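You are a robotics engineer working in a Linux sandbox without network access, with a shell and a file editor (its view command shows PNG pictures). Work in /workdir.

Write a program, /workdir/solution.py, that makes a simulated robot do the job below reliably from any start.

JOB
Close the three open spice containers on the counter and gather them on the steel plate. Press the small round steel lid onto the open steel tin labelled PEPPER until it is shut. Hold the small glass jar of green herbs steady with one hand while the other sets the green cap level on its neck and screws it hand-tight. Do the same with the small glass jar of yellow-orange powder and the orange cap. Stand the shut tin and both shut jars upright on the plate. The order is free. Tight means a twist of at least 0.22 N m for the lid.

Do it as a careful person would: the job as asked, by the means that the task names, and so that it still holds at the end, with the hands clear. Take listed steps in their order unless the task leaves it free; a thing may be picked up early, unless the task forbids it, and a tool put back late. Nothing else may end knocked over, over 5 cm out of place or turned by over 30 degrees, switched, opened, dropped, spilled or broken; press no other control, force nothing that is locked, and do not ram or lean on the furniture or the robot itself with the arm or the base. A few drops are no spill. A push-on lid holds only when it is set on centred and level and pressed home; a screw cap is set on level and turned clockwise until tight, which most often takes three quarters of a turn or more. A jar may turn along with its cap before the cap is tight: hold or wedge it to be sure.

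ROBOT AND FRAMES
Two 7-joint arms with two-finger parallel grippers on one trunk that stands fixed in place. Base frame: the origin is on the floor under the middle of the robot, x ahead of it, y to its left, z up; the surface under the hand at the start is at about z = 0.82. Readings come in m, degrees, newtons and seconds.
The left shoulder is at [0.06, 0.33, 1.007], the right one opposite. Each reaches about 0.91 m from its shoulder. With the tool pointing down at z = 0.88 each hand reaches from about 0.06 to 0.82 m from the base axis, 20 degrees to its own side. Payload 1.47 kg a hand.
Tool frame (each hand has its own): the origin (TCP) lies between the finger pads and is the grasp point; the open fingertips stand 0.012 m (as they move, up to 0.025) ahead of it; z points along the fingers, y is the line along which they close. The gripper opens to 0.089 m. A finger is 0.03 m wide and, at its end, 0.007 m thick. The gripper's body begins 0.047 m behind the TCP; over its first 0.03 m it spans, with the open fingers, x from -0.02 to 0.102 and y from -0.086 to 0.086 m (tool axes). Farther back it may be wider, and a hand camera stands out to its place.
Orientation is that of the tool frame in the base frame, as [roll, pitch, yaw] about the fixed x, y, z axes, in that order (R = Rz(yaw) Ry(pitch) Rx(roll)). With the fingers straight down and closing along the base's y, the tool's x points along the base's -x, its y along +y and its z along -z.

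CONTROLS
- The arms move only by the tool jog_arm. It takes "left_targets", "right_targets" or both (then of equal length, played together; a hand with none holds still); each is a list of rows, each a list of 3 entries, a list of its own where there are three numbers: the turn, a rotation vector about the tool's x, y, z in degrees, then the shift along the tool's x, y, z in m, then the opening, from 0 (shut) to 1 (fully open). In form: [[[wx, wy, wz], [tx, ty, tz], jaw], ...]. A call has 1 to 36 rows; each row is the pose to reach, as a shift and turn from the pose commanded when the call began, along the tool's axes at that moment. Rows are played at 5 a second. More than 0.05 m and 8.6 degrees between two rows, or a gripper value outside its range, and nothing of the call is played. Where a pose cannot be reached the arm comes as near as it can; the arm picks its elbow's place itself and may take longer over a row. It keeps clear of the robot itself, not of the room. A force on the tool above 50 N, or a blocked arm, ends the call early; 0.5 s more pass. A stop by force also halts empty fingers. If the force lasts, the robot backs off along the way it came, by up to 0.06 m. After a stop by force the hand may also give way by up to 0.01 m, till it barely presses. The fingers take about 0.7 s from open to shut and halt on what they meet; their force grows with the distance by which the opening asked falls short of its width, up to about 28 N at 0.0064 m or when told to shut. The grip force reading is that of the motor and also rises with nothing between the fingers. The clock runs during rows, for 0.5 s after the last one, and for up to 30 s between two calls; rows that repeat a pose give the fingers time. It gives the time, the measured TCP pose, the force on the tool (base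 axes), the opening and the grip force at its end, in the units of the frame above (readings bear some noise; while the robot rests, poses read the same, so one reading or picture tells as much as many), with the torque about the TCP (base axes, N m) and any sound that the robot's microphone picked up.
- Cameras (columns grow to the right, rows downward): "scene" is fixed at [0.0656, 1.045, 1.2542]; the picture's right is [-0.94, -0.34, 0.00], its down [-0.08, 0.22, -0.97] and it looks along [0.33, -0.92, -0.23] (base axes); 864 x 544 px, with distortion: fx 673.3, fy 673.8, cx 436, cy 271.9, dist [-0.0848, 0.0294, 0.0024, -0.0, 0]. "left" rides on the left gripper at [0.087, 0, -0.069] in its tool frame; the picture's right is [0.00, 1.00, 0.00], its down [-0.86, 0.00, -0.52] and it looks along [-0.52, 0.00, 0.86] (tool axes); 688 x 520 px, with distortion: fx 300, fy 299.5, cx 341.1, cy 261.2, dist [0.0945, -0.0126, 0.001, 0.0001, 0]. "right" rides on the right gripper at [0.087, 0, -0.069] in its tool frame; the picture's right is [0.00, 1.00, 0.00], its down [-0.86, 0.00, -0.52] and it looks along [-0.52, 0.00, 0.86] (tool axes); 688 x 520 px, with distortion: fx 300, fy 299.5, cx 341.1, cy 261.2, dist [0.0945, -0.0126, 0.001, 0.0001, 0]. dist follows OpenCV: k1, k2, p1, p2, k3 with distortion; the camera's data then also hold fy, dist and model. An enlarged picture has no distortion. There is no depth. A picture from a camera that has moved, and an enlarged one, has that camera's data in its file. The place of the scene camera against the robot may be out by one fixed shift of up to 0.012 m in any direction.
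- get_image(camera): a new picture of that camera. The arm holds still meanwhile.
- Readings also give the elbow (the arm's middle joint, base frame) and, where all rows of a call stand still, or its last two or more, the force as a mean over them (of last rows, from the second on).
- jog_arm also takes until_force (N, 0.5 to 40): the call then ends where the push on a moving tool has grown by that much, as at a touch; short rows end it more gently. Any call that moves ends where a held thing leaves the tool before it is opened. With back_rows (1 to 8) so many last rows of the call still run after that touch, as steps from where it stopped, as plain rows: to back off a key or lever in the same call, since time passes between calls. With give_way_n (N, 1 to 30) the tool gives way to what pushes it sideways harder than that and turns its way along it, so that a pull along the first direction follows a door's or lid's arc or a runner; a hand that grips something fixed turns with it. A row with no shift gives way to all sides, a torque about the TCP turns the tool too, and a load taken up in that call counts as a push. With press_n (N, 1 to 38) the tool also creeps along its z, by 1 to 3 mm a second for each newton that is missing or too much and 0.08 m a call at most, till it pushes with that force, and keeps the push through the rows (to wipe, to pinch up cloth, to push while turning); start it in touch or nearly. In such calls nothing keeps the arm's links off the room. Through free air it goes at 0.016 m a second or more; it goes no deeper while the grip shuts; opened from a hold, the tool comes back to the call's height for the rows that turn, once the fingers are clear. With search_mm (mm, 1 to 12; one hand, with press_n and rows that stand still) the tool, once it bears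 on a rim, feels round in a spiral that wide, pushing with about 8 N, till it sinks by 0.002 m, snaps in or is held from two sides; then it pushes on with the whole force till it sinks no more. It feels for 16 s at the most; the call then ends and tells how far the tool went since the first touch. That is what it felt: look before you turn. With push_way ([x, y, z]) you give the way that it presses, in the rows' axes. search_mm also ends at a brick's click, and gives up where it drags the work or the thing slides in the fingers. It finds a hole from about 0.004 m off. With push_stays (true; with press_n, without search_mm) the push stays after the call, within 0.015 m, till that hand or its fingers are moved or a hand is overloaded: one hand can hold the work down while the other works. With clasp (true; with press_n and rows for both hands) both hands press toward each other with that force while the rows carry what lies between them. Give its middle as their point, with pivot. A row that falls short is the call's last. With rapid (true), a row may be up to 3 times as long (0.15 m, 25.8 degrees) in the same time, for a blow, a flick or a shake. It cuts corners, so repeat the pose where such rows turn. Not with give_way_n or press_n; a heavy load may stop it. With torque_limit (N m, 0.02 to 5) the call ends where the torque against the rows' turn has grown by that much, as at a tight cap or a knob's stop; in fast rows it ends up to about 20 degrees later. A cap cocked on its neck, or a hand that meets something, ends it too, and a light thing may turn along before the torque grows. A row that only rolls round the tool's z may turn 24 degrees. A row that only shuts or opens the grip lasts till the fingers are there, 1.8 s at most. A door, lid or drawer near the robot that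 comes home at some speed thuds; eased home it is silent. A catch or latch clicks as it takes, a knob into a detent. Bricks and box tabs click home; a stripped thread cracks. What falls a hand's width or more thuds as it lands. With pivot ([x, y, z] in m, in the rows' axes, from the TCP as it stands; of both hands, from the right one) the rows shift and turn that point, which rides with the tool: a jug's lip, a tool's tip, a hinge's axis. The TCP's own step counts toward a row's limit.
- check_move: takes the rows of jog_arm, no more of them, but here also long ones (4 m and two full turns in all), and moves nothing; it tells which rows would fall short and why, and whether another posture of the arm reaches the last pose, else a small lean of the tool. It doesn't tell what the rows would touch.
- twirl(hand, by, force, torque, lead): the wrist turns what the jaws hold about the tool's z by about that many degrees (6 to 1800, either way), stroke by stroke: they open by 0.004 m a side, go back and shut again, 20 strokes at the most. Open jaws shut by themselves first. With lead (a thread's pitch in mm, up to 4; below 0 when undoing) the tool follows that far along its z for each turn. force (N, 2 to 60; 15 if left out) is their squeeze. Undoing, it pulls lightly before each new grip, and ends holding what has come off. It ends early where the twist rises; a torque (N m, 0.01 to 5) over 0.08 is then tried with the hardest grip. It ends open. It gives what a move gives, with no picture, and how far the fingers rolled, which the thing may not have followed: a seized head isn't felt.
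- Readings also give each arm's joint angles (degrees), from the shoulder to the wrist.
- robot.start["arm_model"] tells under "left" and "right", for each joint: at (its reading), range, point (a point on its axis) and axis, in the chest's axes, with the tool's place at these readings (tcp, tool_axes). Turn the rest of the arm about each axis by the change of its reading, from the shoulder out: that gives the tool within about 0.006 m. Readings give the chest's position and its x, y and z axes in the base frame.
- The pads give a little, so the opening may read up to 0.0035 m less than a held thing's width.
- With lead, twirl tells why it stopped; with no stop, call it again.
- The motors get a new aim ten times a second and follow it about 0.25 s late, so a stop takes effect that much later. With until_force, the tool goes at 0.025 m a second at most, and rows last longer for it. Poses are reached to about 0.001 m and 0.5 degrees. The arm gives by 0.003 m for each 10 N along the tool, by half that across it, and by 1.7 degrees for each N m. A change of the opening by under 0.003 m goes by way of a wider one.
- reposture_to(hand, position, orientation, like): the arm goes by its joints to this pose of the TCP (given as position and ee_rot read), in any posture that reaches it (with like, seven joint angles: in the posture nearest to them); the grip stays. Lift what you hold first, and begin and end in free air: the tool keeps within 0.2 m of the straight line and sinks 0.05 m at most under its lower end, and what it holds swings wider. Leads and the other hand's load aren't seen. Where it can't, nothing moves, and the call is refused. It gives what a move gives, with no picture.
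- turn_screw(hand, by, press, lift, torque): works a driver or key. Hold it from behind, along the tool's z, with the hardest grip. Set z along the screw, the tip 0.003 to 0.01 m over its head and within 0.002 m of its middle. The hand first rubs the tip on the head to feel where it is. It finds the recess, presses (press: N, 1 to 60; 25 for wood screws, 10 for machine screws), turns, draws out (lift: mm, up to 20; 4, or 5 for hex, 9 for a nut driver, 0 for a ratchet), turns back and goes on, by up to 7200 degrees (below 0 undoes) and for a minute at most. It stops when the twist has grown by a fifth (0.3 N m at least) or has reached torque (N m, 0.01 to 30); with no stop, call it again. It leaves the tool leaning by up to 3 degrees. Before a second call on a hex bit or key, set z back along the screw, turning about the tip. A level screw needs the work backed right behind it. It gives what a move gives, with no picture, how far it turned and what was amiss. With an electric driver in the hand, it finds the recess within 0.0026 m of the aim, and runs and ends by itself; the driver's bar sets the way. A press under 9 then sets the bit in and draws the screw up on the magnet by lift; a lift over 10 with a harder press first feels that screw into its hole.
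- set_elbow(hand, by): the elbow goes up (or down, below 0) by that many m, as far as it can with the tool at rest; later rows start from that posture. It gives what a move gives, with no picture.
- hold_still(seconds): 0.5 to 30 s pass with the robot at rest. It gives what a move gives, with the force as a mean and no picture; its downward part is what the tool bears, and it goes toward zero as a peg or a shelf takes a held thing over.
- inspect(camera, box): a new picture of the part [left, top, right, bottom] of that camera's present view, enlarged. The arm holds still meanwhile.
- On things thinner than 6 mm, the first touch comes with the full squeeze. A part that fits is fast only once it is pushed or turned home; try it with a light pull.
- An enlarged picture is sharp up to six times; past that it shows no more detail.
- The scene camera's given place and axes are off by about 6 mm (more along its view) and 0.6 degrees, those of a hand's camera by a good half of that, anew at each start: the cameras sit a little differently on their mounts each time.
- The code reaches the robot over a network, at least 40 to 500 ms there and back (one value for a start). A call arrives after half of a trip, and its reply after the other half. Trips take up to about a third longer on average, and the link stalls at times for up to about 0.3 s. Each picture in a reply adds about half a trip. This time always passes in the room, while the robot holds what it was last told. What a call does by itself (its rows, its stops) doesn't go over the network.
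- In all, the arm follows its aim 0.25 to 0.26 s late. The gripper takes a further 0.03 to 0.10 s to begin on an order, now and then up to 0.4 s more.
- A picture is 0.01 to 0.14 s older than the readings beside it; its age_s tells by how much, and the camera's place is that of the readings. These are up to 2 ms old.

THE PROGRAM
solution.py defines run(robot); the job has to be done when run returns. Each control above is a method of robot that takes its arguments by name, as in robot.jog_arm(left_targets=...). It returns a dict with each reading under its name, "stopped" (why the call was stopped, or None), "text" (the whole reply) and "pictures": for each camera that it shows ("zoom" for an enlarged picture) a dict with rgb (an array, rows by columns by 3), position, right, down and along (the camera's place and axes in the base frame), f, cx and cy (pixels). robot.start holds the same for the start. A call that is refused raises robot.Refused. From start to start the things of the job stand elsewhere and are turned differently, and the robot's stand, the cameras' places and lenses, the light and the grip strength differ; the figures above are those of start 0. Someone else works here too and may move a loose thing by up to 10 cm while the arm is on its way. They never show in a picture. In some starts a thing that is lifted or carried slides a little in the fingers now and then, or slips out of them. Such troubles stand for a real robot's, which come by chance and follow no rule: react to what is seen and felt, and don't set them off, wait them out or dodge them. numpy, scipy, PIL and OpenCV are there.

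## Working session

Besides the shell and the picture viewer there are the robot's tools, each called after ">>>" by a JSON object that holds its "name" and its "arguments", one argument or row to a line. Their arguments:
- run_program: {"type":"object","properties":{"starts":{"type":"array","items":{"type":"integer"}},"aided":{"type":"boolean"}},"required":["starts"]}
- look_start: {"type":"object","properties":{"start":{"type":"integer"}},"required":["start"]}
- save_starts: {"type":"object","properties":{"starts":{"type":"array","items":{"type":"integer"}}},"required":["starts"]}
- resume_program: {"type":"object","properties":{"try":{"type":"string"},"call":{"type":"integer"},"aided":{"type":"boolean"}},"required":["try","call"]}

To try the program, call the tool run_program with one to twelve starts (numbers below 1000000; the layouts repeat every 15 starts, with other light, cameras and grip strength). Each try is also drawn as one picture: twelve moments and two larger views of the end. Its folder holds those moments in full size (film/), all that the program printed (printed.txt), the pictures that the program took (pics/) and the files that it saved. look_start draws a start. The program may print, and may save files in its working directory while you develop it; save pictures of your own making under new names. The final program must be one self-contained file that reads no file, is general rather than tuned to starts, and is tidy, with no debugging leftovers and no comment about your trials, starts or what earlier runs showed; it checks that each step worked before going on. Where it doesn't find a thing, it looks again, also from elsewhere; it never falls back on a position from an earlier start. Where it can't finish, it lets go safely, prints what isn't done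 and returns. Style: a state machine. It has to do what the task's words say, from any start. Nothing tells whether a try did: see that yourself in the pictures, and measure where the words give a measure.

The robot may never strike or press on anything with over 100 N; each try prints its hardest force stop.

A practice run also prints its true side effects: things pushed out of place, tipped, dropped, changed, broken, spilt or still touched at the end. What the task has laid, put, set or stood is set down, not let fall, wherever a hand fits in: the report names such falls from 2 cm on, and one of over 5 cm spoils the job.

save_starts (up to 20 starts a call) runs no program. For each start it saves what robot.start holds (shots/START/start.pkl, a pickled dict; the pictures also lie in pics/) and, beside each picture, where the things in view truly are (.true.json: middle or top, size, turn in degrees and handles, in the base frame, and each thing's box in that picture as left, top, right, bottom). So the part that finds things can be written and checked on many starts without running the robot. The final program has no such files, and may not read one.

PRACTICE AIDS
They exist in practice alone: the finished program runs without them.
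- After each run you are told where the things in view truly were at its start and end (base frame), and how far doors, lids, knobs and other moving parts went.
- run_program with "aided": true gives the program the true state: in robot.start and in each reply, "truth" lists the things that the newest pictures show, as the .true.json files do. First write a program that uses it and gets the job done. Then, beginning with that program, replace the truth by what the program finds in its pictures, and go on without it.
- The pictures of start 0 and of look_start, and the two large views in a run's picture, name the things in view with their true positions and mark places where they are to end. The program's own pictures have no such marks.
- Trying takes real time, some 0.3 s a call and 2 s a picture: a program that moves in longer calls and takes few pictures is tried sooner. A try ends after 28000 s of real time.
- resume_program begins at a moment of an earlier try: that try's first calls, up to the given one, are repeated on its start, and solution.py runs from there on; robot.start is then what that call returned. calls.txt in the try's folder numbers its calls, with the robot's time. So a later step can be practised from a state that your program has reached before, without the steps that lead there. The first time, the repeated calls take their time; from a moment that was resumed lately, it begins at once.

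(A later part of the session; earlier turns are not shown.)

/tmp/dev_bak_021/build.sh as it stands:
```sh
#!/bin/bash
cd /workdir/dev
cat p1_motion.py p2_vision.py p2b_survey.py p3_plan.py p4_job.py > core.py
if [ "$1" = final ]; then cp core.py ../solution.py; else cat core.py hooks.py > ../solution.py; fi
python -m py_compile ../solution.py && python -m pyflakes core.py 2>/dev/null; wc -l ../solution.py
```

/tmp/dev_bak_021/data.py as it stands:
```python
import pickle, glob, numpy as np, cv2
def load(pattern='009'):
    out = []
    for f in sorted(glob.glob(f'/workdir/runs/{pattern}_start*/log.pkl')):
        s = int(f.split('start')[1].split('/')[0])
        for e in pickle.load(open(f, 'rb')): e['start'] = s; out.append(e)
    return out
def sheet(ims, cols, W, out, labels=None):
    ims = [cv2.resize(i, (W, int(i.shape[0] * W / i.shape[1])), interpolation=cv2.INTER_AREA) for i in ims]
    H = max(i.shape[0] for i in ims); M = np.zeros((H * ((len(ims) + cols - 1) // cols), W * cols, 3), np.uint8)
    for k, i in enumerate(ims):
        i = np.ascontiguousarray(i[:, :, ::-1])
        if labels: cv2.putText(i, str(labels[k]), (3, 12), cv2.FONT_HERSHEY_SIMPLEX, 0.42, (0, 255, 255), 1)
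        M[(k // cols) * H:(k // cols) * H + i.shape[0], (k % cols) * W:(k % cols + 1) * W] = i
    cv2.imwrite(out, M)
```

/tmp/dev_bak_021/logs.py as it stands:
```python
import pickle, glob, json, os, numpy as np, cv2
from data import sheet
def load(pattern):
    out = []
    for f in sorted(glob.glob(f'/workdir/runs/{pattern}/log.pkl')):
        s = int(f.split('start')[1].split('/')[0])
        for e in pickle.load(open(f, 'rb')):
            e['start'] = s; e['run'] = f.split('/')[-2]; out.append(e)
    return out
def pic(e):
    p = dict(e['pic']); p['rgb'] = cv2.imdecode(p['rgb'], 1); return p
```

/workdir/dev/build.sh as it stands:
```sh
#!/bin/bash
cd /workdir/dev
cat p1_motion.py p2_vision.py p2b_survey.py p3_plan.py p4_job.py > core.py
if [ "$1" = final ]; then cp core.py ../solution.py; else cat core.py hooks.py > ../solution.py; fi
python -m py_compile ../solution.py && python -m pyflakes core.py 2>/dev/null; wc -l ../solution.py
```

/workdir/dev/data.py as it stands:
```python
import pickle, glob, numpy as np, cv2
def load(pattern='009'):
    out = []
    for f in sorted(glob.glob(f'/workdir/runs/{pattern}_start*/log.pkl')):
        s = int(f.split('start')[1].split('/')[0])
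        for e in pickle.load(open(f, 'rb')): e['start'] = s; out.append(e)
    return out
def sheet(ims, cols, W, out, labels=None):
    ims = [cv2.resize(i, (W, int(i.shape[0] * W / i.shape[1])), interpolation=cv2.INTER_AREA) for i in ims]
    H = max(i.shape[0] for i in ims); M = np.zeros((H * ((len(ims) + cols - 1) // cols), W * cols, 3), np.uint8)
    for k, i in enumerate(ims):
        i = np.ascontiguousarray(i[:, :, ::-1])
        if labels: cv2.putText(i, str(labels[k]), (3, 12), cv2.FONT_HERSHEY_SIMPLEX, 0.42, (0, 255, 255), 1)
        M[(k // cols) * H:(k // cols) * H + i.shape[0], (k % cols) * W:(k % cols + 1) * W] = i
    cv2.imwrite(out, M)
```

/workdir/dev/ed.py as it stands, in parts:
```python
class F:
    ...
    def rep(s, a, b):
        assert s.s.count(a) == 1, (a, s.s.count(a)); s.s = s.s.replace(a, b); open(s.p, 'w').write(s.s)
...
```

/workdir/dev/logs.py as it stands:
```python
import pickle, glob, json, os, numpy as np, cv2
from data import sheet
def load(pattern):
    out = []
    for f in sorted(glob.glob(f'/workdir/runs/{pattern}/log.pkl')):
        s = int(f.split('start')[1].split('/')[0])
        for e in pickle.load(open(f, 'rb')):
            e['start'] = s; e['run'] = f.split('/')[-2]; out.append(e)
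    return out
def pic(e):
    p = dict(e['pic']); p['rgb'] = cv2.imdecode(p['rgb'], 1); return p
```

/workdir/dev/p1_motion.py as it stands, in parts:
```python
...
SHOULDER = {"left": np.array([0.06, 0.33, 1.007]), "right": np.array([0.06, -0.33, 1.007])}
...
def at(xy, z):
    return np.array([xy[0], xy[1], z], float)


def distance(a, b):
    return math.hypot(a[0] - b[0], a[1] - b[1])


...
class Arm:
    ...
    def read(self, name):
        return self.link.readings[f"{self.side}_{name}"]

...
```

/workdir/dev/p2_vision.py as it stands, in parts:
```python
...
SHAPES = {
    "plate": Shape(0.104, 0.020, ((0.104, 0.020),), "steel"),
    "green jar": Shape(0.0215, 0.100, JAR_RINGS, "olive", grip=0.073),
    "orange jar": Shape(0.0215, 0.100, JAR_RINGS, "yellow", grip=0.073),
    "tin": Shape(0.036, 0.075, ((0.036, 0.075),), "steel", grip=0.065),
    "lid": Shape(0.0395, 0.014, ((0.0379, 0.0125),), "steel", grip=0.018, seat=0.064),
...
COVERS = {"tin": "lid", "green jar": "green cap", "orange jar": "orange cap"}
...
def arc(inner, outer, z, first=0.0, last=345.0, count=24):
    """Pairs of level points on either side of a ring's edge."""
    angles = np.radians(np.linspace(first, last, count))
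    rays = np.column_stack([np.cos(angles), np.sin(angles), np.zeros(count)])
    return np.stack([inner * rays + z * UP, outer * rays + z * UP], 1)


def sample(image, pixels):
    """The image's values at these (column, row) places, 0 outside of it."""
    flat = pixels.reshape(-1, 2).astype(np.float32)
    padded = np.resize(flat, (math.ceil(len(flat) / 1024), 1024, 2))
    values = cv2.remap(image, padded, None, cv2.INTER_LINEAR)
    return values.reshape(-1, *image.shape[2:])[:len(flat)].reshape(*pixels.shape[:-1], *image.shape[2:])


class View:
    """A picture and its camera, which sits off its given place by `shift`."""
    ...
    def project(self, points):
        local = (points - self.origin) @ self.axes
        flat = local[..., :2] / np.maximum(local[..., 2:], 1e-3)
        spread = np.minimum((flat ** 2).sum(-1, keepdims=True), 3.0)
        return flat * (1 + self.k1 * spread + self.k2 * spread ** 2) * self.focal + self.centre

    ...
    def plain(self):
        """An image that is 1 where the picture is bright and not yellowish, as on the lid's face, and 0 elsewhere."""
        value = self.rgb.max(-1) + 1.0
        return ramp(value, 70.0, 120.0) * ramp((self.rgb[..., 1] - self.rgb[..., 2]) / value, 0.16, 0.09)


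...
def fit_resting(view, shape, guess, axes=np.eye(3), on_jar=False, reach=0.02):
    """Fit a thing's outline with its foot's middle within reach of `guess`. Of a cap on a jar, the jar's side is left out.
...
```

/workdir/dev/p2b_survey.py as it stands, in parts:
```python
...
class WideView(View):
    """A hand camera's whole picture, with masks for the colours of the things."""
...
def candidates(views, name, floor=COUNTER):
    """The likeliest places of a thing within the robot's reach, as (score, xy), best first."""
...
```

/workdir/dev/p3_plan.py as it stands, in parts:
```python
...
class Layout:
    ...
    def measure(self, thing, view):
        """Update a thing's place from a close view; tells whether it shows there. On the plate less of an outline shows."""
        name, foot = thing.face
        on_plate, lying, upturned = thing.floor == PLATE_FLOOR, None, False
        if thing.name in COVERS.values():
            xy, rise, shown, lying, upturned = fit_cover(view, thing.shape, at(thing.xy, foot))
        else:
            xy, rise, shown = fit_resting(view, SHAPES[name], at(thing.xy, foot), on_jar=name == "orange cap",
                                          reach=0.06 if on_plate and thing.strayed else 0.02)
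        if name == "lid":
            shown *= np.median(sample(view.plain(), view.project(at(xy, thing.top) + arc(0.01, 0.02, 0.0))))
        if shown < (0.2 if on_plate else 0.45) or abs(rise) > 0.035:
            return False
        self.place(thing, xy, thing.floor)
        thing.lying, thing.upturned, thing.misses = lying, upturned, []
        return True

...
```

```bash
cd /workdir/dev; timeout 550 python t_cover.py
```

```text
('green cap', 0) 15 groove 0.03..0.07 flat 0.99..1.00 shown 0.99..1.00 err 0.11..0.97 rise -3.86..-1.61 ax 0.00..0.00 dt 0.05..0.08
('green cap', 90) 20 groove 0.05..0.14 flat 0.23..0.31 shown 0.64..0.83 err 0.11..1.29 rise -9.61..-0.20 ax -5.00..6.00 dt 1.12..1.56
('green cap', 180) 16 groove 0.93..1.12 flat 0.88..1.00 shown 0.88..1.00 err 0.04..1.70 rise -0.36..3.65 ax 0.00..0.00 dt 0.06..0.07
('lid', 0) 70 groove 0.00..0.03 flat 0.97..1.00 shown 0.97..1.00 err 0.00..0.91 rise -7.39..6.86 ax 0.00..0.00 dt 0.04..0.08
('lid', 180) 30 groove 0.30..0.42 flat 1.00..1.00 shown 1.00..1.00 err 0.14..1.39 rise 2.40..2.80 ax 0.00..0.00 dt 0.04..0.06
('orange cap', 0) 66 groove 0.02..0.07 flat 0.83..1.00 shown 0.83..1.00 err 0.00..1.00 rise -4.52..8.17 ax 0.00..0.00 dt 0.05..0.08
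('orange cap', 90) 15 groove 0.04..0.11 flat 0.21..0.30 shown 0.51..0.84 err 0.18..1.51 rise -9.44..2.28 ax -4.00..6.00 dt 1.06..1.62
('orange cap', 180) 12 groove 0.78..1.02 flat 0.70..0.88 shown 0.66..0.89 err 0.50..2.48 rise -12.32..4.62 ax 0.00..0.00 dt 0.07..0.10
```

```bash
cd /workdir/dev; cat > t_lidw.py <<'EOF'
from logs import *
import collections, sys
exec(open('p1_motion.py').read() + open('p2_vision.py').read() + open('p2b_survey.py').read())
G = collections.defaultdict(list)
L = load('022_*')
# group consecutive wide survey pictures in pairs (left,right)
es = [e for e in L if e['tag'] == 'survey' and e['key'] in ('left', 'right')]
pairs = [(a, b) for a, b in zip(es, es[1:]) if a['start'] == b['start'] and a['key'] == 'left' and b['key'] == 'right' and b['n'] == a['n'] + 1]
print(len(pairs))
for a, b in pairs[::2]:
    vs = []
    for e in (a, b):
        r = e['readings']; s = e['side']; R = Rotation.from_euler('xyz', r[s+'_ee_rot'], degrees=True).as_matrix()
        vs.append(WideView(pic(e), 0.0 if e.get('mount') is None else R @ e['mount']))
    T = {t['name']: t for t in (a['truth'] or []) + (b['truth'] or [])}
    lid = T.get('pepper tin lid')
    for floor in (0.82, 0.884):
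        C = candidates(vs, 'lid', floor)
        there = lid is not None and abs(lid['centre'][2] - floor - .007) < .012
        for sc, xy in C[:3]:
            true = there and distance(xy, lid['centre']) < .015
            G[floor, true, round(lid['tilt'] / 90) * 90 if true else 0].append((round(sc, 2), a['start'], a['n'], xy.round(2).tolist()))
        if there and not any(distance(xy, lid['centre']) < .015 for _, xy in C[:3]): print('MISSED', a['start'], a['n'], floor, lid['centre'], lid['tilt'])
for k, v in G.items():
    v.sort(); print(k, len(v), v[:4] if k[1] else v[-5:])
EOF
timeout 570 python t_lidw.py
```

```text
208
MISSED 100 260 0.884 [0.689, 0.125, 0.895] 0
MISSED 100 410 0.884 [0.689, 0.125, 0.895] 0
MISSED 103 226 0.884 [0.638, 0.311, 0.895] 0
MISSED 103 369 0.884 [0.638, 0.311, 0.895] 0
MISSED 103 499 0.884 [0.638, 0.311, 0.895] 0
MISSED 103 534 0.884 [0.638, 0.311, 0.895] 0
MISSED 103 564 0.884 [0.638, 0.311, 0.895] 0
MISSED 103 594 0.884 [0.638, 0.311, 0.895] 0
MISSED 103 624 0.884 [0.638, 0.311, 0.895] 0
MISSED 103 654 0.884 [0.638, 0.311, 0.895] 0
MISSED 103 684 0.884 [0.638, 0.311, 0.895] 0
MISSED 104 188 0.884 [0.64, 0.177, 0.896] 0
MISSED 104 332 0.884 [0.64, 0.177, 0.896] 0
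MISSED 104 382 0.884 [0.64, 0.177, 0.896] 0
MISSED 104 394 0.884 [0.64, 0.177, 0.896] 0
MISSED 104 432 0.884 [0.64, 0.177, 0.896] 0
MISSED 104 466 0.884 [0.64, 0.177, 0.896] 0
MISSED 104 502 0.884 [0.64, 0.177, 0.896] 0
MISSED 104 525 0.884 [0.64, 0.177, 0.896] 0
MISSED 104 537 0.884 [0.64, 0.177, 0.896] 0
MISSED 105 200 0.884 [0.668, 0.048, 0.895] 0
MISSED 106 302 0.884 [0.59, 0.175, 0.895] 0
MISSED 106 464 0.884 [0.59, 0.176, 0.895] 0
MISSED 107 208 0.884 [0.638, 0.076, 0.895] 0
MISSED 107 369 0.884 [0.638, 0.076, 0.895] 0
MISSED 107 517 0.884 [0.638, 0.076, 0.895] 0
MISSED 107 556 0.884 [0.638, 0.076, 0.895] 0
MISSED 107 586 0.884 [0.638, 0.076, 0.895] 0
MISSED 107 650 0.884 [0.638, 0.076, 0.895] 0
MISSED 107 662 0.884 [0.638, 0.076, 0.895] 0
MISSED 107 680 0.884 [0.638, 0.076, 0.895] 0
MISSED 107 692 0.884 [0.638, 0.076, 0.895] 0
MISSED 108 180 0.884 [0.689, 0.126, 0.895] 0
MISSED 108 340 0.884 [0.691, 0.144, 0.895] 0
MISSED 108 409 0.884 [0.689, 0.126, 0.895] 0
MISSED 108 579 0.884 [0.689, 0.126, 0.895] 0
MISSED 109 259 0.884 [0.638, 0.175, 0.895] 0
MISSED 109 415 0.884 [0.638, 0.175, 0.895] 0
MISSED 109 427 0.884 [0.638, 0.175, 0.895] 0
MISSED 109 450 0.884 [0.638, 0.175, 0.895] 0
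MISSED 109 462 0.884 [0.638, 0.175, 0.895] 0
MISSED 109 480 0.884 [0.638, 0.175, 0.895] 0
MISSED 109 492 0.884 [0.638, 0.175, 0.895] 0
MISSED 109 510 0.884 [0.638, 0.175, 0.895] 0
MISSED 109 522 0.884 [0.638, 0.175, 0.895] 0
MISSED 109 540 0.884 [0.638, 0.175, 0.895] 0
MISSED 109 552 0.884 [0.638, 0.175, 0.895] 0
MISSED 109 570 0.884 [0.638, 0.175, 0.895] 0
MISSED 109 582 0.884 [0.638, 0.175, 0.895] 0
MISSED 109 600 0.884 [0.638, 0.175, 0.895] 0
MISSED 109 612 0.884 [0.638, 0.175, 0.895] 0
MISSED 109 630 0.884 [0.638, 0.175, 0.895] 0
MISSED 109 642 0.884 [0.638, 0.175, 0.895] 0
(0.82, True, 0) 4 [(np.float32(0.81), 108, 5, [0.5, 0.27]), (np.float32(0.87), 100, 5, [0.5, 0.27]), (np.float32(0.9), 105, 5, [0.5, 0.27]), (np.float32(0.9), 107, 44, [0.45, 0.22])]
(0.82, False, 0) 308 [(np.float32(0.72), 103, 534, [0.53, -0.43]), (np.float32(0.72), 103, 564, [0.53, -0.43]), (np.float32(0.72), 103, 594, [0.53, -0.43]), (np.float32(0.72), 103, 654, [0.53, -0.43]), (np.float32(0.74), 103, 499, [0.53, -0.43])]
(0.884, False, 0) 308 [(np.float32(0.66), 102, 133, [0.52, -0.5]), (np.float32(0.66), 102, 221, [0.53, -0.5]), (np.float32(0.66), 102, 350, [0.53, -0.5]), (np.float32(0.67), 102, 102, [0.53, -0.5]), (np.float32(0.67), 102, 326, [0.53, -0.5])]
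(0.884, True, 0) 4 [(np.float32(0.7), 103, 137, [0.59, 0.11]), (np.float32(0.76), 109, 138, [0.59, 0.28]), (np.float32(0.79), 104, 112, [0.56, 0.31]), (np.float32(0.9), 106, 133, [0.4, 0.14])]
```

```bash
cd /workdir/dev; cat > t_rev2.py <<'EOF'
from logs import *
import sys
exec(''.join(open(f).read() for f in ('p1_motion.py', 'p2_vision.py', 'p2b_survey.py', 'p3_plan.py')))
L = load('021_*')
res = {}
for s in sorted({e['start'] for e in L}):
    es = [e for e in L if e['start'] == s and e['tag'] == 'locate plate']
    final = es[-1]['known']
    for e in es:
        v = View(pic(e), Rotation.from_euler('xyz', e['readings'][e['side'] + '_ee_rot'], degrees=True).as_matrix() @ e['mount'])
        for n in COVERS:
            if final[n][1] < .822: continue
            there = e['known'][n][1] > .822
            name, foot = final[n][2]
            for reach in (.02, .06):
                xy, rise, shown = fit_resting(v, SHAPES[name], at(final[n][0] + (0 if reach < .03 else np.array([.03, -.02])), foot), on_jar=name == 'orange cap', reach=reach)
                if name == 'lid': shown *= np.median(sample(v.plain(), v.project(at(xy, foot + .014) + arc(0.01, 0.02, 0.0))))
                res.setdefault((n, there, reach), []).append((round(shown, 2), round(rise * 1000), round(distance(xy, final[n][0]) * 1000)))
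for k, v in sorted(res.items()):
    v = [(float(a), b, c) for a, b, c in sorted(v)]; print(k, len(v), v[:4] if k[1] else v[-6:], 'maxerr', max(c for _, _, c in v) if k[1] else '')
EOF
timeout 570 python t_rev2.py
```

```text
('green jar', False, 0.02) 26 [(0.0, 2, 21), (0.0, 2, 21), (0.0, 3, 9), (0.0, 3, 21), (0.0, 4, 18), (0.0, 7, 18)] maxerr 
('green jar', False, 0.06) 26 [(0.0, 3, 49), (0.0, 3, 50), (0.0, 4, 35), (0.0, 5, 35), (0.0, 5, 72), (0.0, 6, 51)] maxerr 
('green jar', True, 0.02) 23 [(0.29, -2, 1), (0.31, -3, 1), (0.33, -2, 1), (0.33, 2, 6)] maxerr 6
('green jar', True, 0.06) 23 [(0.29, -3, 1), (0.31, -3, 1), (0.33, 2, 6), (0.34, 3, 6)] maxerr 6
('orange jar', False, 0.02) 36 [(0.0, 7, 12), (0.0, 9, 20), (0.0, 11, 17), (0.0, 12, 8), (0.05, 7, 15), (0.07, 7, 18)] maxerr 
('orange jar', False, 0.06) 36 [(0.16, 84, 60), (0.2, 32, 65), (0.27, 9, 60), (0.29, -10, 84), (0.29, -5, 60), (0.29, 11, 63)] maxerr 
('orange jar', True, 0.02) 11 [(0.81, -8, 1), (0.83, -9, 6), (0.87, -8, 4), (0.94, -9, 3)] maxerr 6
('orange jar', True, 0.06) 11 [(0.77, -10, 6), (0.79, -9, 1), (0.86, -9, 4), (0.89, -11, 3)] maxerr 6
('tin', False, 0.02) 11 [(0.1, 12, 15), (0.1, 15, 22), (0.11, 3, 15), (0.11, 8, 18), (0.11, 9, 20), (0.12, 7, 11)] maxerr 
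('tin', False, 0.06) 11 [(0.11, 6, 11), (0.11, 7, 13), (0.11, 7, 22), (0.11, 8, 17), (0.11, 8, 22), (0.11, 10, 18)] maxerr 
('tin', True, 0.02) 36 [(0.39, -10, 0), (0.43, -13, 0), (0.43, -2, 0), (0.44, -12, 0)] maxerr 2
('tin', True, 0.06) 36 [(0.24, -9, 33), (0.25, -5, 32), (0.43, -13, 0), (0.44, -13, 0)] maxerr 33
```

```bash
cd /workdir/dev; sed -e "s/on_jar=name == 'orange cap'/on_jar=name != 'lid'/" -e "s/for n in COVERS:/for n in ('green jar',):/" t_rev2.py > /tmp/t3.py; PYTHONPATH=. python /tmp/t3.py
cat > /tmp/v.py <<'EOF'
from logs import *
L = load('022_start103')
es = [e for e in L if e['n'] in (534, 535)]
ims = [pic(e)['rgb'] for e in es]
L = load('021_start60'); e = [e for e in L if e['tag'] == 'locate plate'][-1]
im = cv2.resize(pic(e)['rgb'], (688, 520))
cv2.imwrite('/tmp/a.png', np.hstack([ims[-1], im])[..., ::-1])
print([ (t['name'], t['centre']) for t in es[-1]['truth']])
EOF
PYTHONPATH=. python /tmp/v.py
```

```text
Traceback (most recent call last):
  File "/tmp/t3.py", line 1, in <module>
    from logs import *
  File "/workdir/dev/logs.py", line 1, in <module>
    import pickle, glob, json, os, numpy as np, cv2
ModuleNotFoundError: No module named 'cv2'
Traceback (most recent call last):
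  File "/tmp/v.py", line 1, in <module>
    from logs import *
  File "/workdir/dev/logs.py", line 1, in <module>
    import pickle, glob, json, os, numpy as np, cv2
ModuleNotFoundError: No module named 'cv2'
```

View /tmp/a.png

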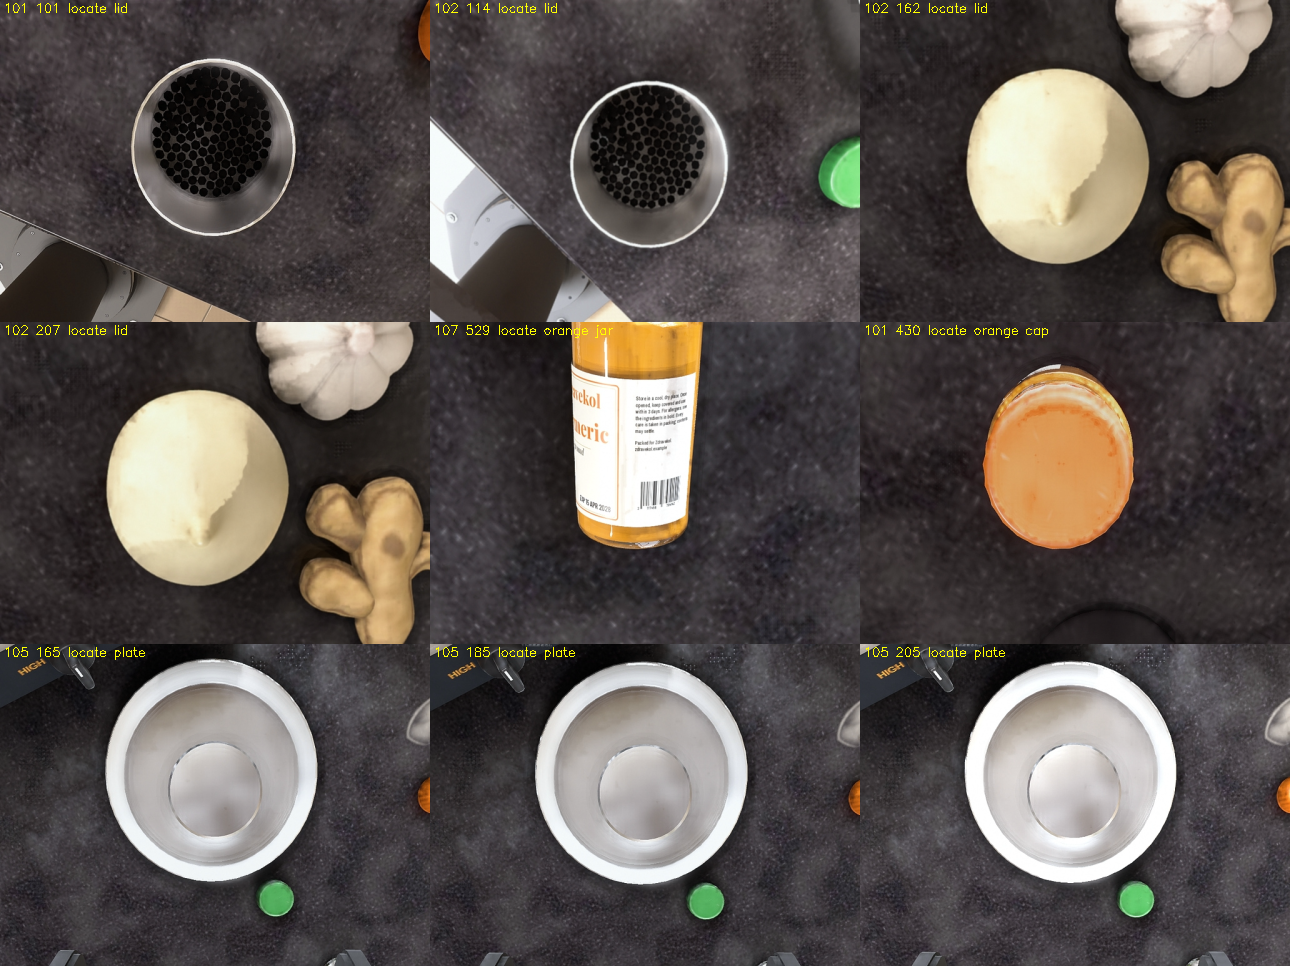

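```bash
cd /workdir/dev; export PYTHONPATH=$PYTHONPATH:/workdir/dev; python /tmp/t3.py; python /tmp/v.py
```

```text
('green jar', False, 0.02) 26 [(0.0, 2, 15), (0.0, 3, 13), (0.0, 3, 15), (0.0, 3, 17), (0.0, 3, 20), (0.0, 6, 14)] maxerr 
('green jar', False, 0.06) 26 [(0.0, 2, 28), (0.0, 2, 72), (0.0, 3, 74), (0.0, 4, 40), (0.0, 6, 14), (0.0, 6, 27)] maxerr 
('green jar', True, 0.02) 23 [(0.46, -9, 3), (0.49, -8, 3), (0.58, -10, 3), (0.62, -10, 2)] maxerr 3
('green jar', True, 0.06) 23 [(0.45, -9, 3), (0.48, -8, 3), (0.54, -10, 3), (0.62, -10, 2)] maxerr 3
[('pepper tin', [0.638, 0.311, 0.861]), ('steel dinner plate', [0.638, 0.274, 0.83]), ('spice jar', [0.675, 0.243, 0.874]), ('spice jar', [0.519, 0.133, 0.842]), ('pepper tin lid', [0.638, 0.311, 0.895]), ('onion', [0.53, -0.43, 0.859]), ('lid', [0.675, 0.243, 0.919]), ('ginger root', [0.46, -0.49, 0.834]), ('garlic bulb', [0.56, -0.5, 0.846]), ('lid', [0.489, 0.101, 0.842]), ('left burner knob', [0.766, 0.47, 0.873]), ('lighter button', [0.817, 0.318, 0.916])]
```

View /tmp/a.png

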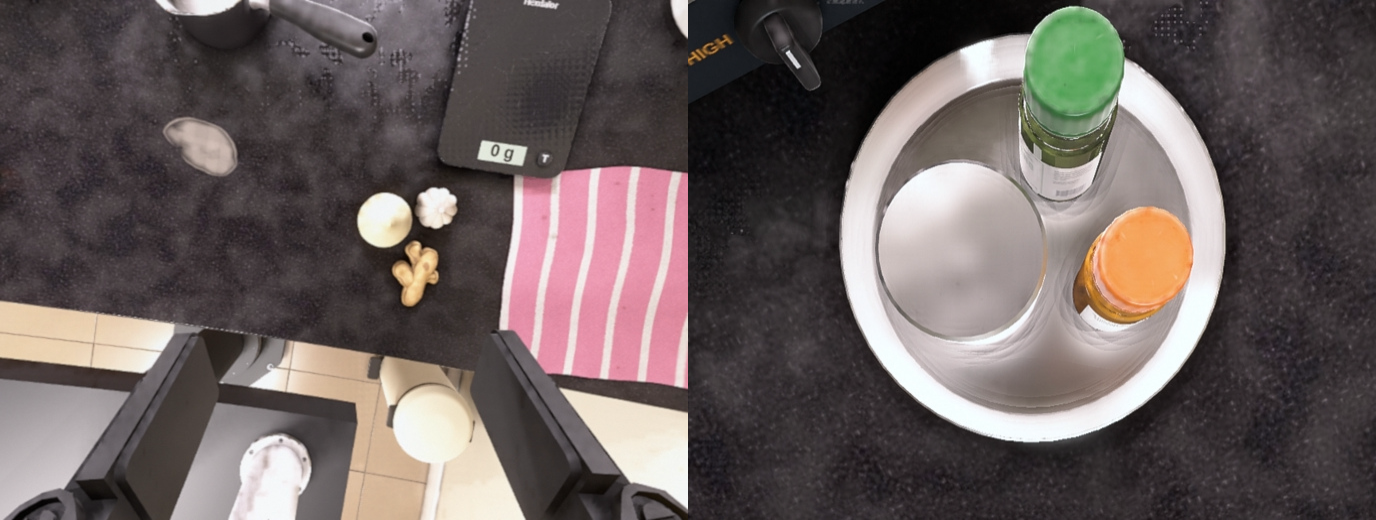

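```bash
cd /workdir/dev; export PYTHONPATH=$PYTHONPATH:/workdir/dev; cat > /tmp/t4.py <<'EOF'
from logs import *
import sys
exec(''.join(open(f).read() for f in ('p1_motion.py', 'p2_vision.py', 'p2b_survey.py', 'p3_plan.py')))
out = []
for e in load('022_*') + load('020_*') + load('019_*'):
    if e['tag'].split(' / ')[0] != 'locate green jar' or not e.get('truth') or e['key'] != 'zoom' or 'known' not in e: continue
    xy0, floor, (name, foot) = e['known']['green jar']
    if name != 'green cap': continue
    v = View(pic(e), Rotation.from_euler('xyz', e['readings'][e['side'] + '_ee_rot'], degrees=True).as_matrix() @ e['mount'])
    t = min([t for t in e['truth'] if t['name'] == 'spice jar'], key=lambda t: distance(t['centre'], xy0))
    if t['tilt'] > 3: continue
    r = [fit_resting(v, SHAPES[name], at(xy0, foot), on_jar=j) for j in (False, True)]
    out.append([round(float(x), 2) for xy, rise, sh in r for x in (distance(xy, t['centre']) * 1000, sh)])
print(np.array(out))
# lid at first sight
for run in ('021_*', '022_*', '020_*'):
    L = load(run)
    for s in sorted({e['start'] for e in L}):
        es = [e for e in L if e['start'] == s and e['key'] in ('left', 'right')][:2]
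        vs = [WideView(pic(e)) for e in es]
        f = f'/workdir/shots/{s}/start.pkl'
        if os.path.exists(f): vs += [WideView(pickle.load(open(f, 'rb'))['pictures'][k]) for k in SHOULDER]
        print(s, len(vs), [(round(float(sc), 2), xy.round(2).tolist()) for sc, xy in candidates(vs, 'lid')[:2]])
EOF
python /tmp/t4.py
```

```text
[[1.280e+00 1.000e+00 6.900e-01 1.000e+00]
 [4.500e-01 1.000e+00 1.000e+00 1.000e+00]
 [5.500e-01 1.000e+00 7.800e-01 1.000e+00]
 [1.110e+00 1.000e+00 1.360e+00 1.000e+00]
 [1.430e+00 1.000e+00 1.930e+00 1.000e+00]
 [4.500e-01 1.000e+00 1.700e-01 1.000e+00]
 [6.300e-01 1.000e+00 2.300e-01 1.000e+00]
 [4.000e-01 9.700e-01 2.200e-01 1.000e+00]
 [1.420e+00 1.000e+00 9.300e-01 1.000e+00]
 [1.460e+00 9.700e-01 1.070e+00 1.000e+00]
 [1.110e+00 9.700e-01 9.600e-01 1.000e+00]
 [3.500e-01 9.800e-01 1.900e-01 1.000e+00]
 [1.500e-01 1.000e+00 7.000e-01 1.000e+00]
 [2.100e-01 1.000e+00 3.500e-01 1.000e+00]
 [5.500e-01 9.300e-01 5.000e-02 9.200e-01]
 [7.000e-01 9.100e-01 5.800e-01 1.000e+00]
 [8.319e+01 0.000e+00 6.913e+01 0.000e+00]
 [2.100e-01 9.900e-01 5.700e-01 1.000e+00]
 [9.100e-01 9.800e-01 5.800e-01 1.000e+00]
 [7.500e-01 1.000e+00 8.200e-01 1.000e+00]
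 [1.040e+00 9.600e-01 4.900e-01 1.000e+00]]
60 2 [(0.9, [0.5, 0.27]), (0.56, [0.58, -0.48])]
61 2 [(0.78, [0.4, 0.32]), (0.62, [0.48, -0.43])]
63 2 [(0.78, [0.5, 0.27]), (0.64, [0.58, -0.49])]
65 2 [(0.91, [0.5, 0.22]), (0.48, [0.63, -0.27])]
66 2 [(0.9, [0.45, 0.27]), (0.51, [0.53, -0.49])]
67 2 [(0.91, [0.45, 0.22]), (0.5, [0.58, -0.26])]
68 2 [(0.8, [0.45, 0.27]), (0.63, [0.54, -0.49])]
69 2 [(0.89, [0.45, 0.27]), (0.59, [0.53, -0.5])]
70 2 [(0.9, [0.5, 0.27]), (0.58, [0.59, -0.48])]
71 2 [(0.88, [0.5, 0.22]), (0.46, [0.64, -0.27])]
73 2 [(0.79, [0.45, 0.32]), (0.54, [0.53, -0.44])]
74 2 [(0.81, [0.44, 0.32]), (0.65, [0.53, -0.44])]
100 4 [(0.9, [0.5, 0.27]), (0.62, [0.58, -0.49])]
101 4 [(0.9, [0.5, 0.22]), (0.43, [0.63, -0.61])]
102 4 [(0.92, [0.45, 0.22]), (0.57, [0.53, -0.54])]
103 4 [(0.87, [0.45, 0.32]), (0.52, [0.53, -0.44])]
104 4 [(0.7, [0.45, 0.32]), (0.54, [0.53, -0.44])]
105 4 [(0.93, [0.5, 0.27]), (0.46, [0.58, -0.49])]
106 4 [(0.88, [0.4, 0.32]), (0.64, [0.48, -0.44])]
107 4 [(0.93, [0.45, 0.22]), (0.46, [0.57, -0.61])]
108 4 [(0.87, [0.5, 0.27]), (0.47, [0.58, -0.48])]
109 4 [(0.89, [0.45, 0.32]), (0.53, [0.53, -0.44])]
35 2 [(0.89, [0.5, 0.22]), (0.62, [0.58, -0.54])]
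45 2 [(0.9, [0.5, 0.27]), (0.65, [0.58, -0.49])]
47 2 [(0.91, [0.45, 0.22]), (0.49, [0.55, -0.6])]
53 2 [(0.84, [0.45, 0.27]), (0.59, [0.53, -0.49])]
```

```bash
cd /workdir/runs; cat 02[012]_*/trace.txt | grep -a 'rise' | grep -av REJ | sed -E 's/.* [lr] ([a-z ]+)\/.*rise (-?[0-9.]+) shown ([0-9.]+).*/\1 \2 \3/' | grep -av call | awk '{n=$1; if(NF>3) n=$1" "$2; r=$(NF-1); if(r>15||r<-15) print n, r, $NF}' | sort | uniq -c | head -30; grep -ah 'rise' 021_start60/trace.txt | head -3
```

```text
      1 green jar -17.7 0.68
      1 green jar -18.4 0.52
      3 lid -16.0 1.00
      2 lid -16.2 1.00
      1 lid -16.3 1.00
      1 lid -17.2 1.00
      1 orange cap -18.3 0.34
      1 orange cap -19.8 0.78
      1 orange jar -15.9 0.49
      1 orange jar -18.1 0.72
      1 orange jar -18.9 0.87
      1 orange jar -20.2 0.89
      1 orange jar -20.2 0.91
      1 orange jar -23.9 0.89
      1 orange jar 15.1 0.30
   measure call 11 l lid/lid xy [0.5013 0.268 ] moved 2.3 rise -2.0 shown 1.00  
   measure call 16 l lid/lid xy [0.4977 0.2694] moved 3.8 rise -2.2 shown 1.00  
   measure call 22 r orange cap/orange cap xy [ 0.5763 -0.1699] moved 2.2 rise -1.2 shown 0.93  
```

```bash
cd /workdir/dev; python - <<'EOF'
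from ed import F
f = F('p3_plan.py')
f.rep('on_jar=name == "orange cap",', 'on_jar=name.endswith("cap"),')
f.rep('if shown < (0.2 if on_plate else 0.45) or abs(rise) > 0.035:', 'if shown < (0.3 if on_plate else 0.45) or not -0.035 < rise < 0.02:')
EOF
cat ed.py; grep -n "on_plate else\|on_jar=" p3_plan.py; ./build.sh
```

```text
class F:
    def __init__(s, p): s.p = '/workdir/dev/' + p; s.s = open(s.p).read()
    def rep(s, a, b):
        assert s.s.count(a) == 1, (a, s.s.count(a)); s.s = s.s.replace(a, b); open(s.p, 'w').write(s.s)
    def between(s, a, b, new):
        i = s.s.index(a); j = s.s.index(b, i + 1) if b else len(s.s); s.s = s.s[:i] + new + s.s[j:]; open(s.p, 'w').write(s.s)
186:            xy, rise, shown = fit_resting(view, SHAPES[name], at(thing.xy, foot), on_jar=name.endswith("cap"),
190:        if shown < (0.3 if on_plate else 0.45) or not -0.035 < rise < 0.02:
1543 ../solution.py
```

>>> {"name": "run_program", "arguments": {
  "starts": [0,1,2,4],
  "aided": true
}}

```text
start 0: the program ran to its end; ended at 672 s after 478 calls; force stops 0; side effects: none; picture: runs/023_start0/film.png
truly, at the start (base frame, m): pepper tin middle [0.429, 0.116, 0.857], turned 174.0 degrees; steel dinner plate middle [0.692, 0.041, 0.83], turned -3.0 degrees; spice jar middle [0.434, -0.005, 0.87], turned 179.0 degrees; spice jar middle [0.443, -0.289, 0.87], turned -103.0 degrees; pepper tin lid middle [0.5, 0.27, 0.827], turned -90.0 degrees; lid middle [0.58, -0.17, 0.829], turned -90.0 degrees; lid middle [0.55, 0.03, 0.829], turned -90.0 degrees
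truly, at the end (base frame, m): pepper tin middle [0.691, 0.077, 0.861], turned -177.0 degrees; steel dinner plate middle [0.692, 0.041, 0.83], turned -3.0 degrees; spice jar middle [0.728, 0.009, 0.874], turned 159.0 degrees; spice jar middle [0.653, 0.011, 0.874], turned -39.0 degrees; ginger root middle [0.51, -0.54, 0.834], turned -10.0 degrees; onion middle [0.58, -0.48, 0.859], turned -90.0 degrees
truly, parts that move: right burner knob turns from 0 (shut) to 180 (open) degrees: 0 at the start, 0 to 0 on the way, 0 at the end; lighter button slides from 0 (shut) to 14 (open) mm: -0 at the start, -0 to -0 on the way, -0 at the end; left burner knob turns from 0 (shut) to 180 (open) degrees: 0 at the start, 0 to 0 on the way, 0 at the end; left store cupboard door turns from 0 (shut) to 108 (open) degrees: 0 at the start, 0 to 0 on the way, 0 at the end; right pot cupboard door turns from 0 (shut) to 108 (open) degrees: 0 at the start, 0 to 0 on the way, 0 at the end; right store cupboard door turns from 0 (shut) to 108 (open) degrees: 0 at the start, 0 to 0 on the way, 0 at the end
FETCH: the lid has slid down in the fingers
troubles 1

start 1: the program ran to its end; ended at 640 s after 423 calls; force stops 0; side effects: none; picture: runs/023_start1/film.png
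truly, at the start (base frame, m): pepper tin middle [0.359, 0.135, 0.857], turned 24.0 degrees; steel dinner plate middle [0.59, 0.14, 0.83], turned -90.0 degrees; spice jar middle [0.356, -0.032, 0.87], turned 46.0 degrees; spice jar middle [0.415, -0.275, 0.87], turned 123.0 degrees; lid middle [0.48, -0.12, 0.829], turned -90.0 degrees; lid middle [0.45, 0.08, 0.829], turned -90.0 degrees; pepper tin lid middle [0.4, 0.32, 0.827], turned -90.0 degrees; onion middle [0.48, -0.43, 0.859], turned -90.0 degrees; milk pan middle [0.7, -0.24, 0.869], turned -110.0 degrees; right burner knob middle [0.716, 0.159, 0.873], turned to 0.0 degrees (shut 0.0, open 180.0); ginger root middle [0.41, -0.49, 0.834], turned -10.0 degrees
truly, at the end (base frame, m): pepper tin middle [0.59, 0.177, 0.861], turned 41.0 degrees; steel dinner plate middle [0.59, 0.14, 0.83], turned -90.0 degrees; spice jar middle [0.628, 0.11, 0.874], turned 39.0 degrees; spice jar middle [0.553, 0.11, 0.874], turned 156.0 degrees; ginger root middle [0.41, -0.49, 0.834], turned -10.0 degrees; onion middle [0.48, -0.43, 0.859], turned -90.0 degrees; garlic bulb middle [0.51, -0.5, 0.846], turned -50.0 degrees; dish cloth middle [0.451, -0.771, 0.821], its own corners [[0.275, -0.635, 0.821], [0.315, -0.936, 0.821], [0.617, -0.901, 0.821], [0.577, -0.601, 0.821]], 100% lying open
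truly, parts that move: right burner knob turns from 0 (shut) to 180 (open) degrees: 0 at the start, 0 to 0 on the way, 0 at the end; lighter button slides from 0 (shut) to 14 (open) mm: -0 at the start, -0 to -0 on the way, -0 at the end; kitchen scale tare button slides from 0 (shut) to 2 (open) mm: -0 at the start, -0 to -0 on the way, -0 at the end; left burner knob turns from 0 (shut) to 180 (open) degrees: 0 at the start, 0 to 0 on the way, 0 at the end
troubles 0

start 2: the program ran to its end; ended at 725 s after 424 calls; force stops 0; side effects: none; picture: runs/023_start2/film.png
truly, at the start (base frame, m): pepper tin middle [0.395, 0.005, 0.857], turned -39.0 degrees; steel dinner plate middle [0.64, 0.04, 0.83], turned -90.0 degrees; spice jar middle [0.445, -0.12, 0.87], turned -48.0 degrees; spice jar middle [0.386, -0.498, 0.87], turned -177.0 degrees; lid middle [0.5, -0.02, 0.829], turned -90.0 degrees; lid middle [0.53, -0.22, 0.829], turned -90.0 degrees; pepper tin lid middle [0.45, 0.22, 0.827], turned -90.0 degrees
truly, at the end (base frame, m): pepper tin middle [0.64, 0.076, 0.861], turned -59.0 degrees; steel dinner plate middle [0.64, 0.04, 0.83], turned -90.0 degrees; spice jar middle [0.677, 0.009, 0.874], turned -56.0 degrees; spice jar middle [0.601, 0.009, 0.874], turned -122.0 degrees; onion middle [0.53, -0.53, 0.859], turned -90.0 degrees; ginger root middle [0.46, -0.59, 0.834], turned -10.0 degrees; garlic bulb middle [0.56, -0.6, 0.846], turned -50.0 degrees
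truly, parts that move: right burner knob turns from 0 (shut) to 180 (open) degrees: 0 at the start, 0 to 0 on the way, 0 at the end; left burner knob turns from 0 (shut) to 180 (open) degrees: 0 at the start, 0 to 0 on the way, 0 at the end; left store cupboard door turns from 0 (shut) to 108 (open) degrees: 0 at the start, 0 to 0 on the way, 0 at the end; right pot cupboard door turns from 0 (shut) to 108 (open) degrees: 0 at the start, 0 to 0 on the way, 0 at the end; right store cupboard door turns from 0 (shut) to 108 (open) degrees: 0 at the start, 0 to 0 on the way, 0 at the end; kitchen scale tare button slides from 0 (shut) to 2 (open) mm: -0 at the start, -0 to -0 on the way, -0 at the end; top right drawer unit drawer slides from 0 (shut) to 475 (open) mm: 0 at the start, 0 to 0 on the way, 0 at the end; second right drawer unit drawer slides from 0 (shut) to 475 (open) mm: 0 at the start, 0 to 0 on the way, 0 at the end
troubles 0

start 4: the program ran to its end; ended at 576 s after 379 calls; force stops 0; side effects: none; picture: runs/023_start4/film.png
truly, at the start (base frame, m): pepper tin middle [0.585, 0.344, 0.857], turned -148.0 degrees; steel dinner plate middle [0.64, 0.14, 0.83], turned -90.0 degrees; spice jar middle [0.434, 0.013, 0.87], turned -50.0 degrees; spice jar middle [0.4, -0.345, 0.87], turned -115.0 degrees; pepper tin lid middle [0.45, 0.32, 0.827], turned -90.0 degrees; lid middle [0.5, 0.08, 0.829], turned -90.0 degrees; lid middle [0.53, -0.12, 0.829], turned -90.0 degrees; right burner knob middle [0.766, 0.159, 0.873], turned to 0.0 degrees (shut 0.0, open 180.0)
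truly, at the end (base frame, m): pepper tin middle [0.641, 0.177, 0.861], turned -165.0 degrees; steel dinner plate middle [0.64, 0.14, 0.83], turned -90.0 degrees; spice jar middle [0.677, 0.108, 0.874], turned -69.0 degrees; spice jar middle [0.602, 0.109, 0.874], turned -37.0 degrees; ginger root middle [0.46, -0.49, 0.834], turned -10.0 degrees; onion middle [0.53, -0.43, 0.859], turned -90.0 degrees; garlic bulb middle [0.56, -0.5, 0.846], turned -50.0 degrees; kitchen scale tare button middle [0.644, -0.625, 0.839], slid to -0.0 (shut 0.0, open 0.002); dish cloth middle [0.501, -0.771, 0.821], its own corners [[0.325, -0.635, 0.821], [0.365, -0.936, 0.821], [0.667, -0.901, 0.821], [0.627, -0.601, 0.821]], 100% lying open
truly, parts that move: right burner knob turns from 0 (shut) to 180 (open) degrees: 0 at the start, 0 to 0 on the way, 0 at the end; kitchen scale tare button slides from 0 (shut) to 2 (open) mm: -0 at the start, -0 to -0 on the way, -0 at the end; lighter button slides from 0 (shut) to 14 (open) mm: -0 at the start, -0 to -0 on the way, -0 at the end; left burner knob turns from 0 (shut) to 180 (open) degrees: 0 at the start, 0 to 0 on the way, 0 at the end; right pot cupboard door turns from 0 (shut) to 108 (open) degrees: 0 at the start, 0 to 0 on the way, 0 at the end; left store cupboard door turns from 0 (shut) to 108 (open) degrees: 0 at the start, 0 to 0 on the way, 0 at the end; right store cupboard door turns from 0 (shut) to 108 (open) degrees: 0 at the start, 0 to 0 on the way, 0 at the end; top right drawer unit drawer slides from 0 (shut) to 475 (open) mm: 0 at the start, 0 to 0 on the way, 0 at the end
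troubles 0
```

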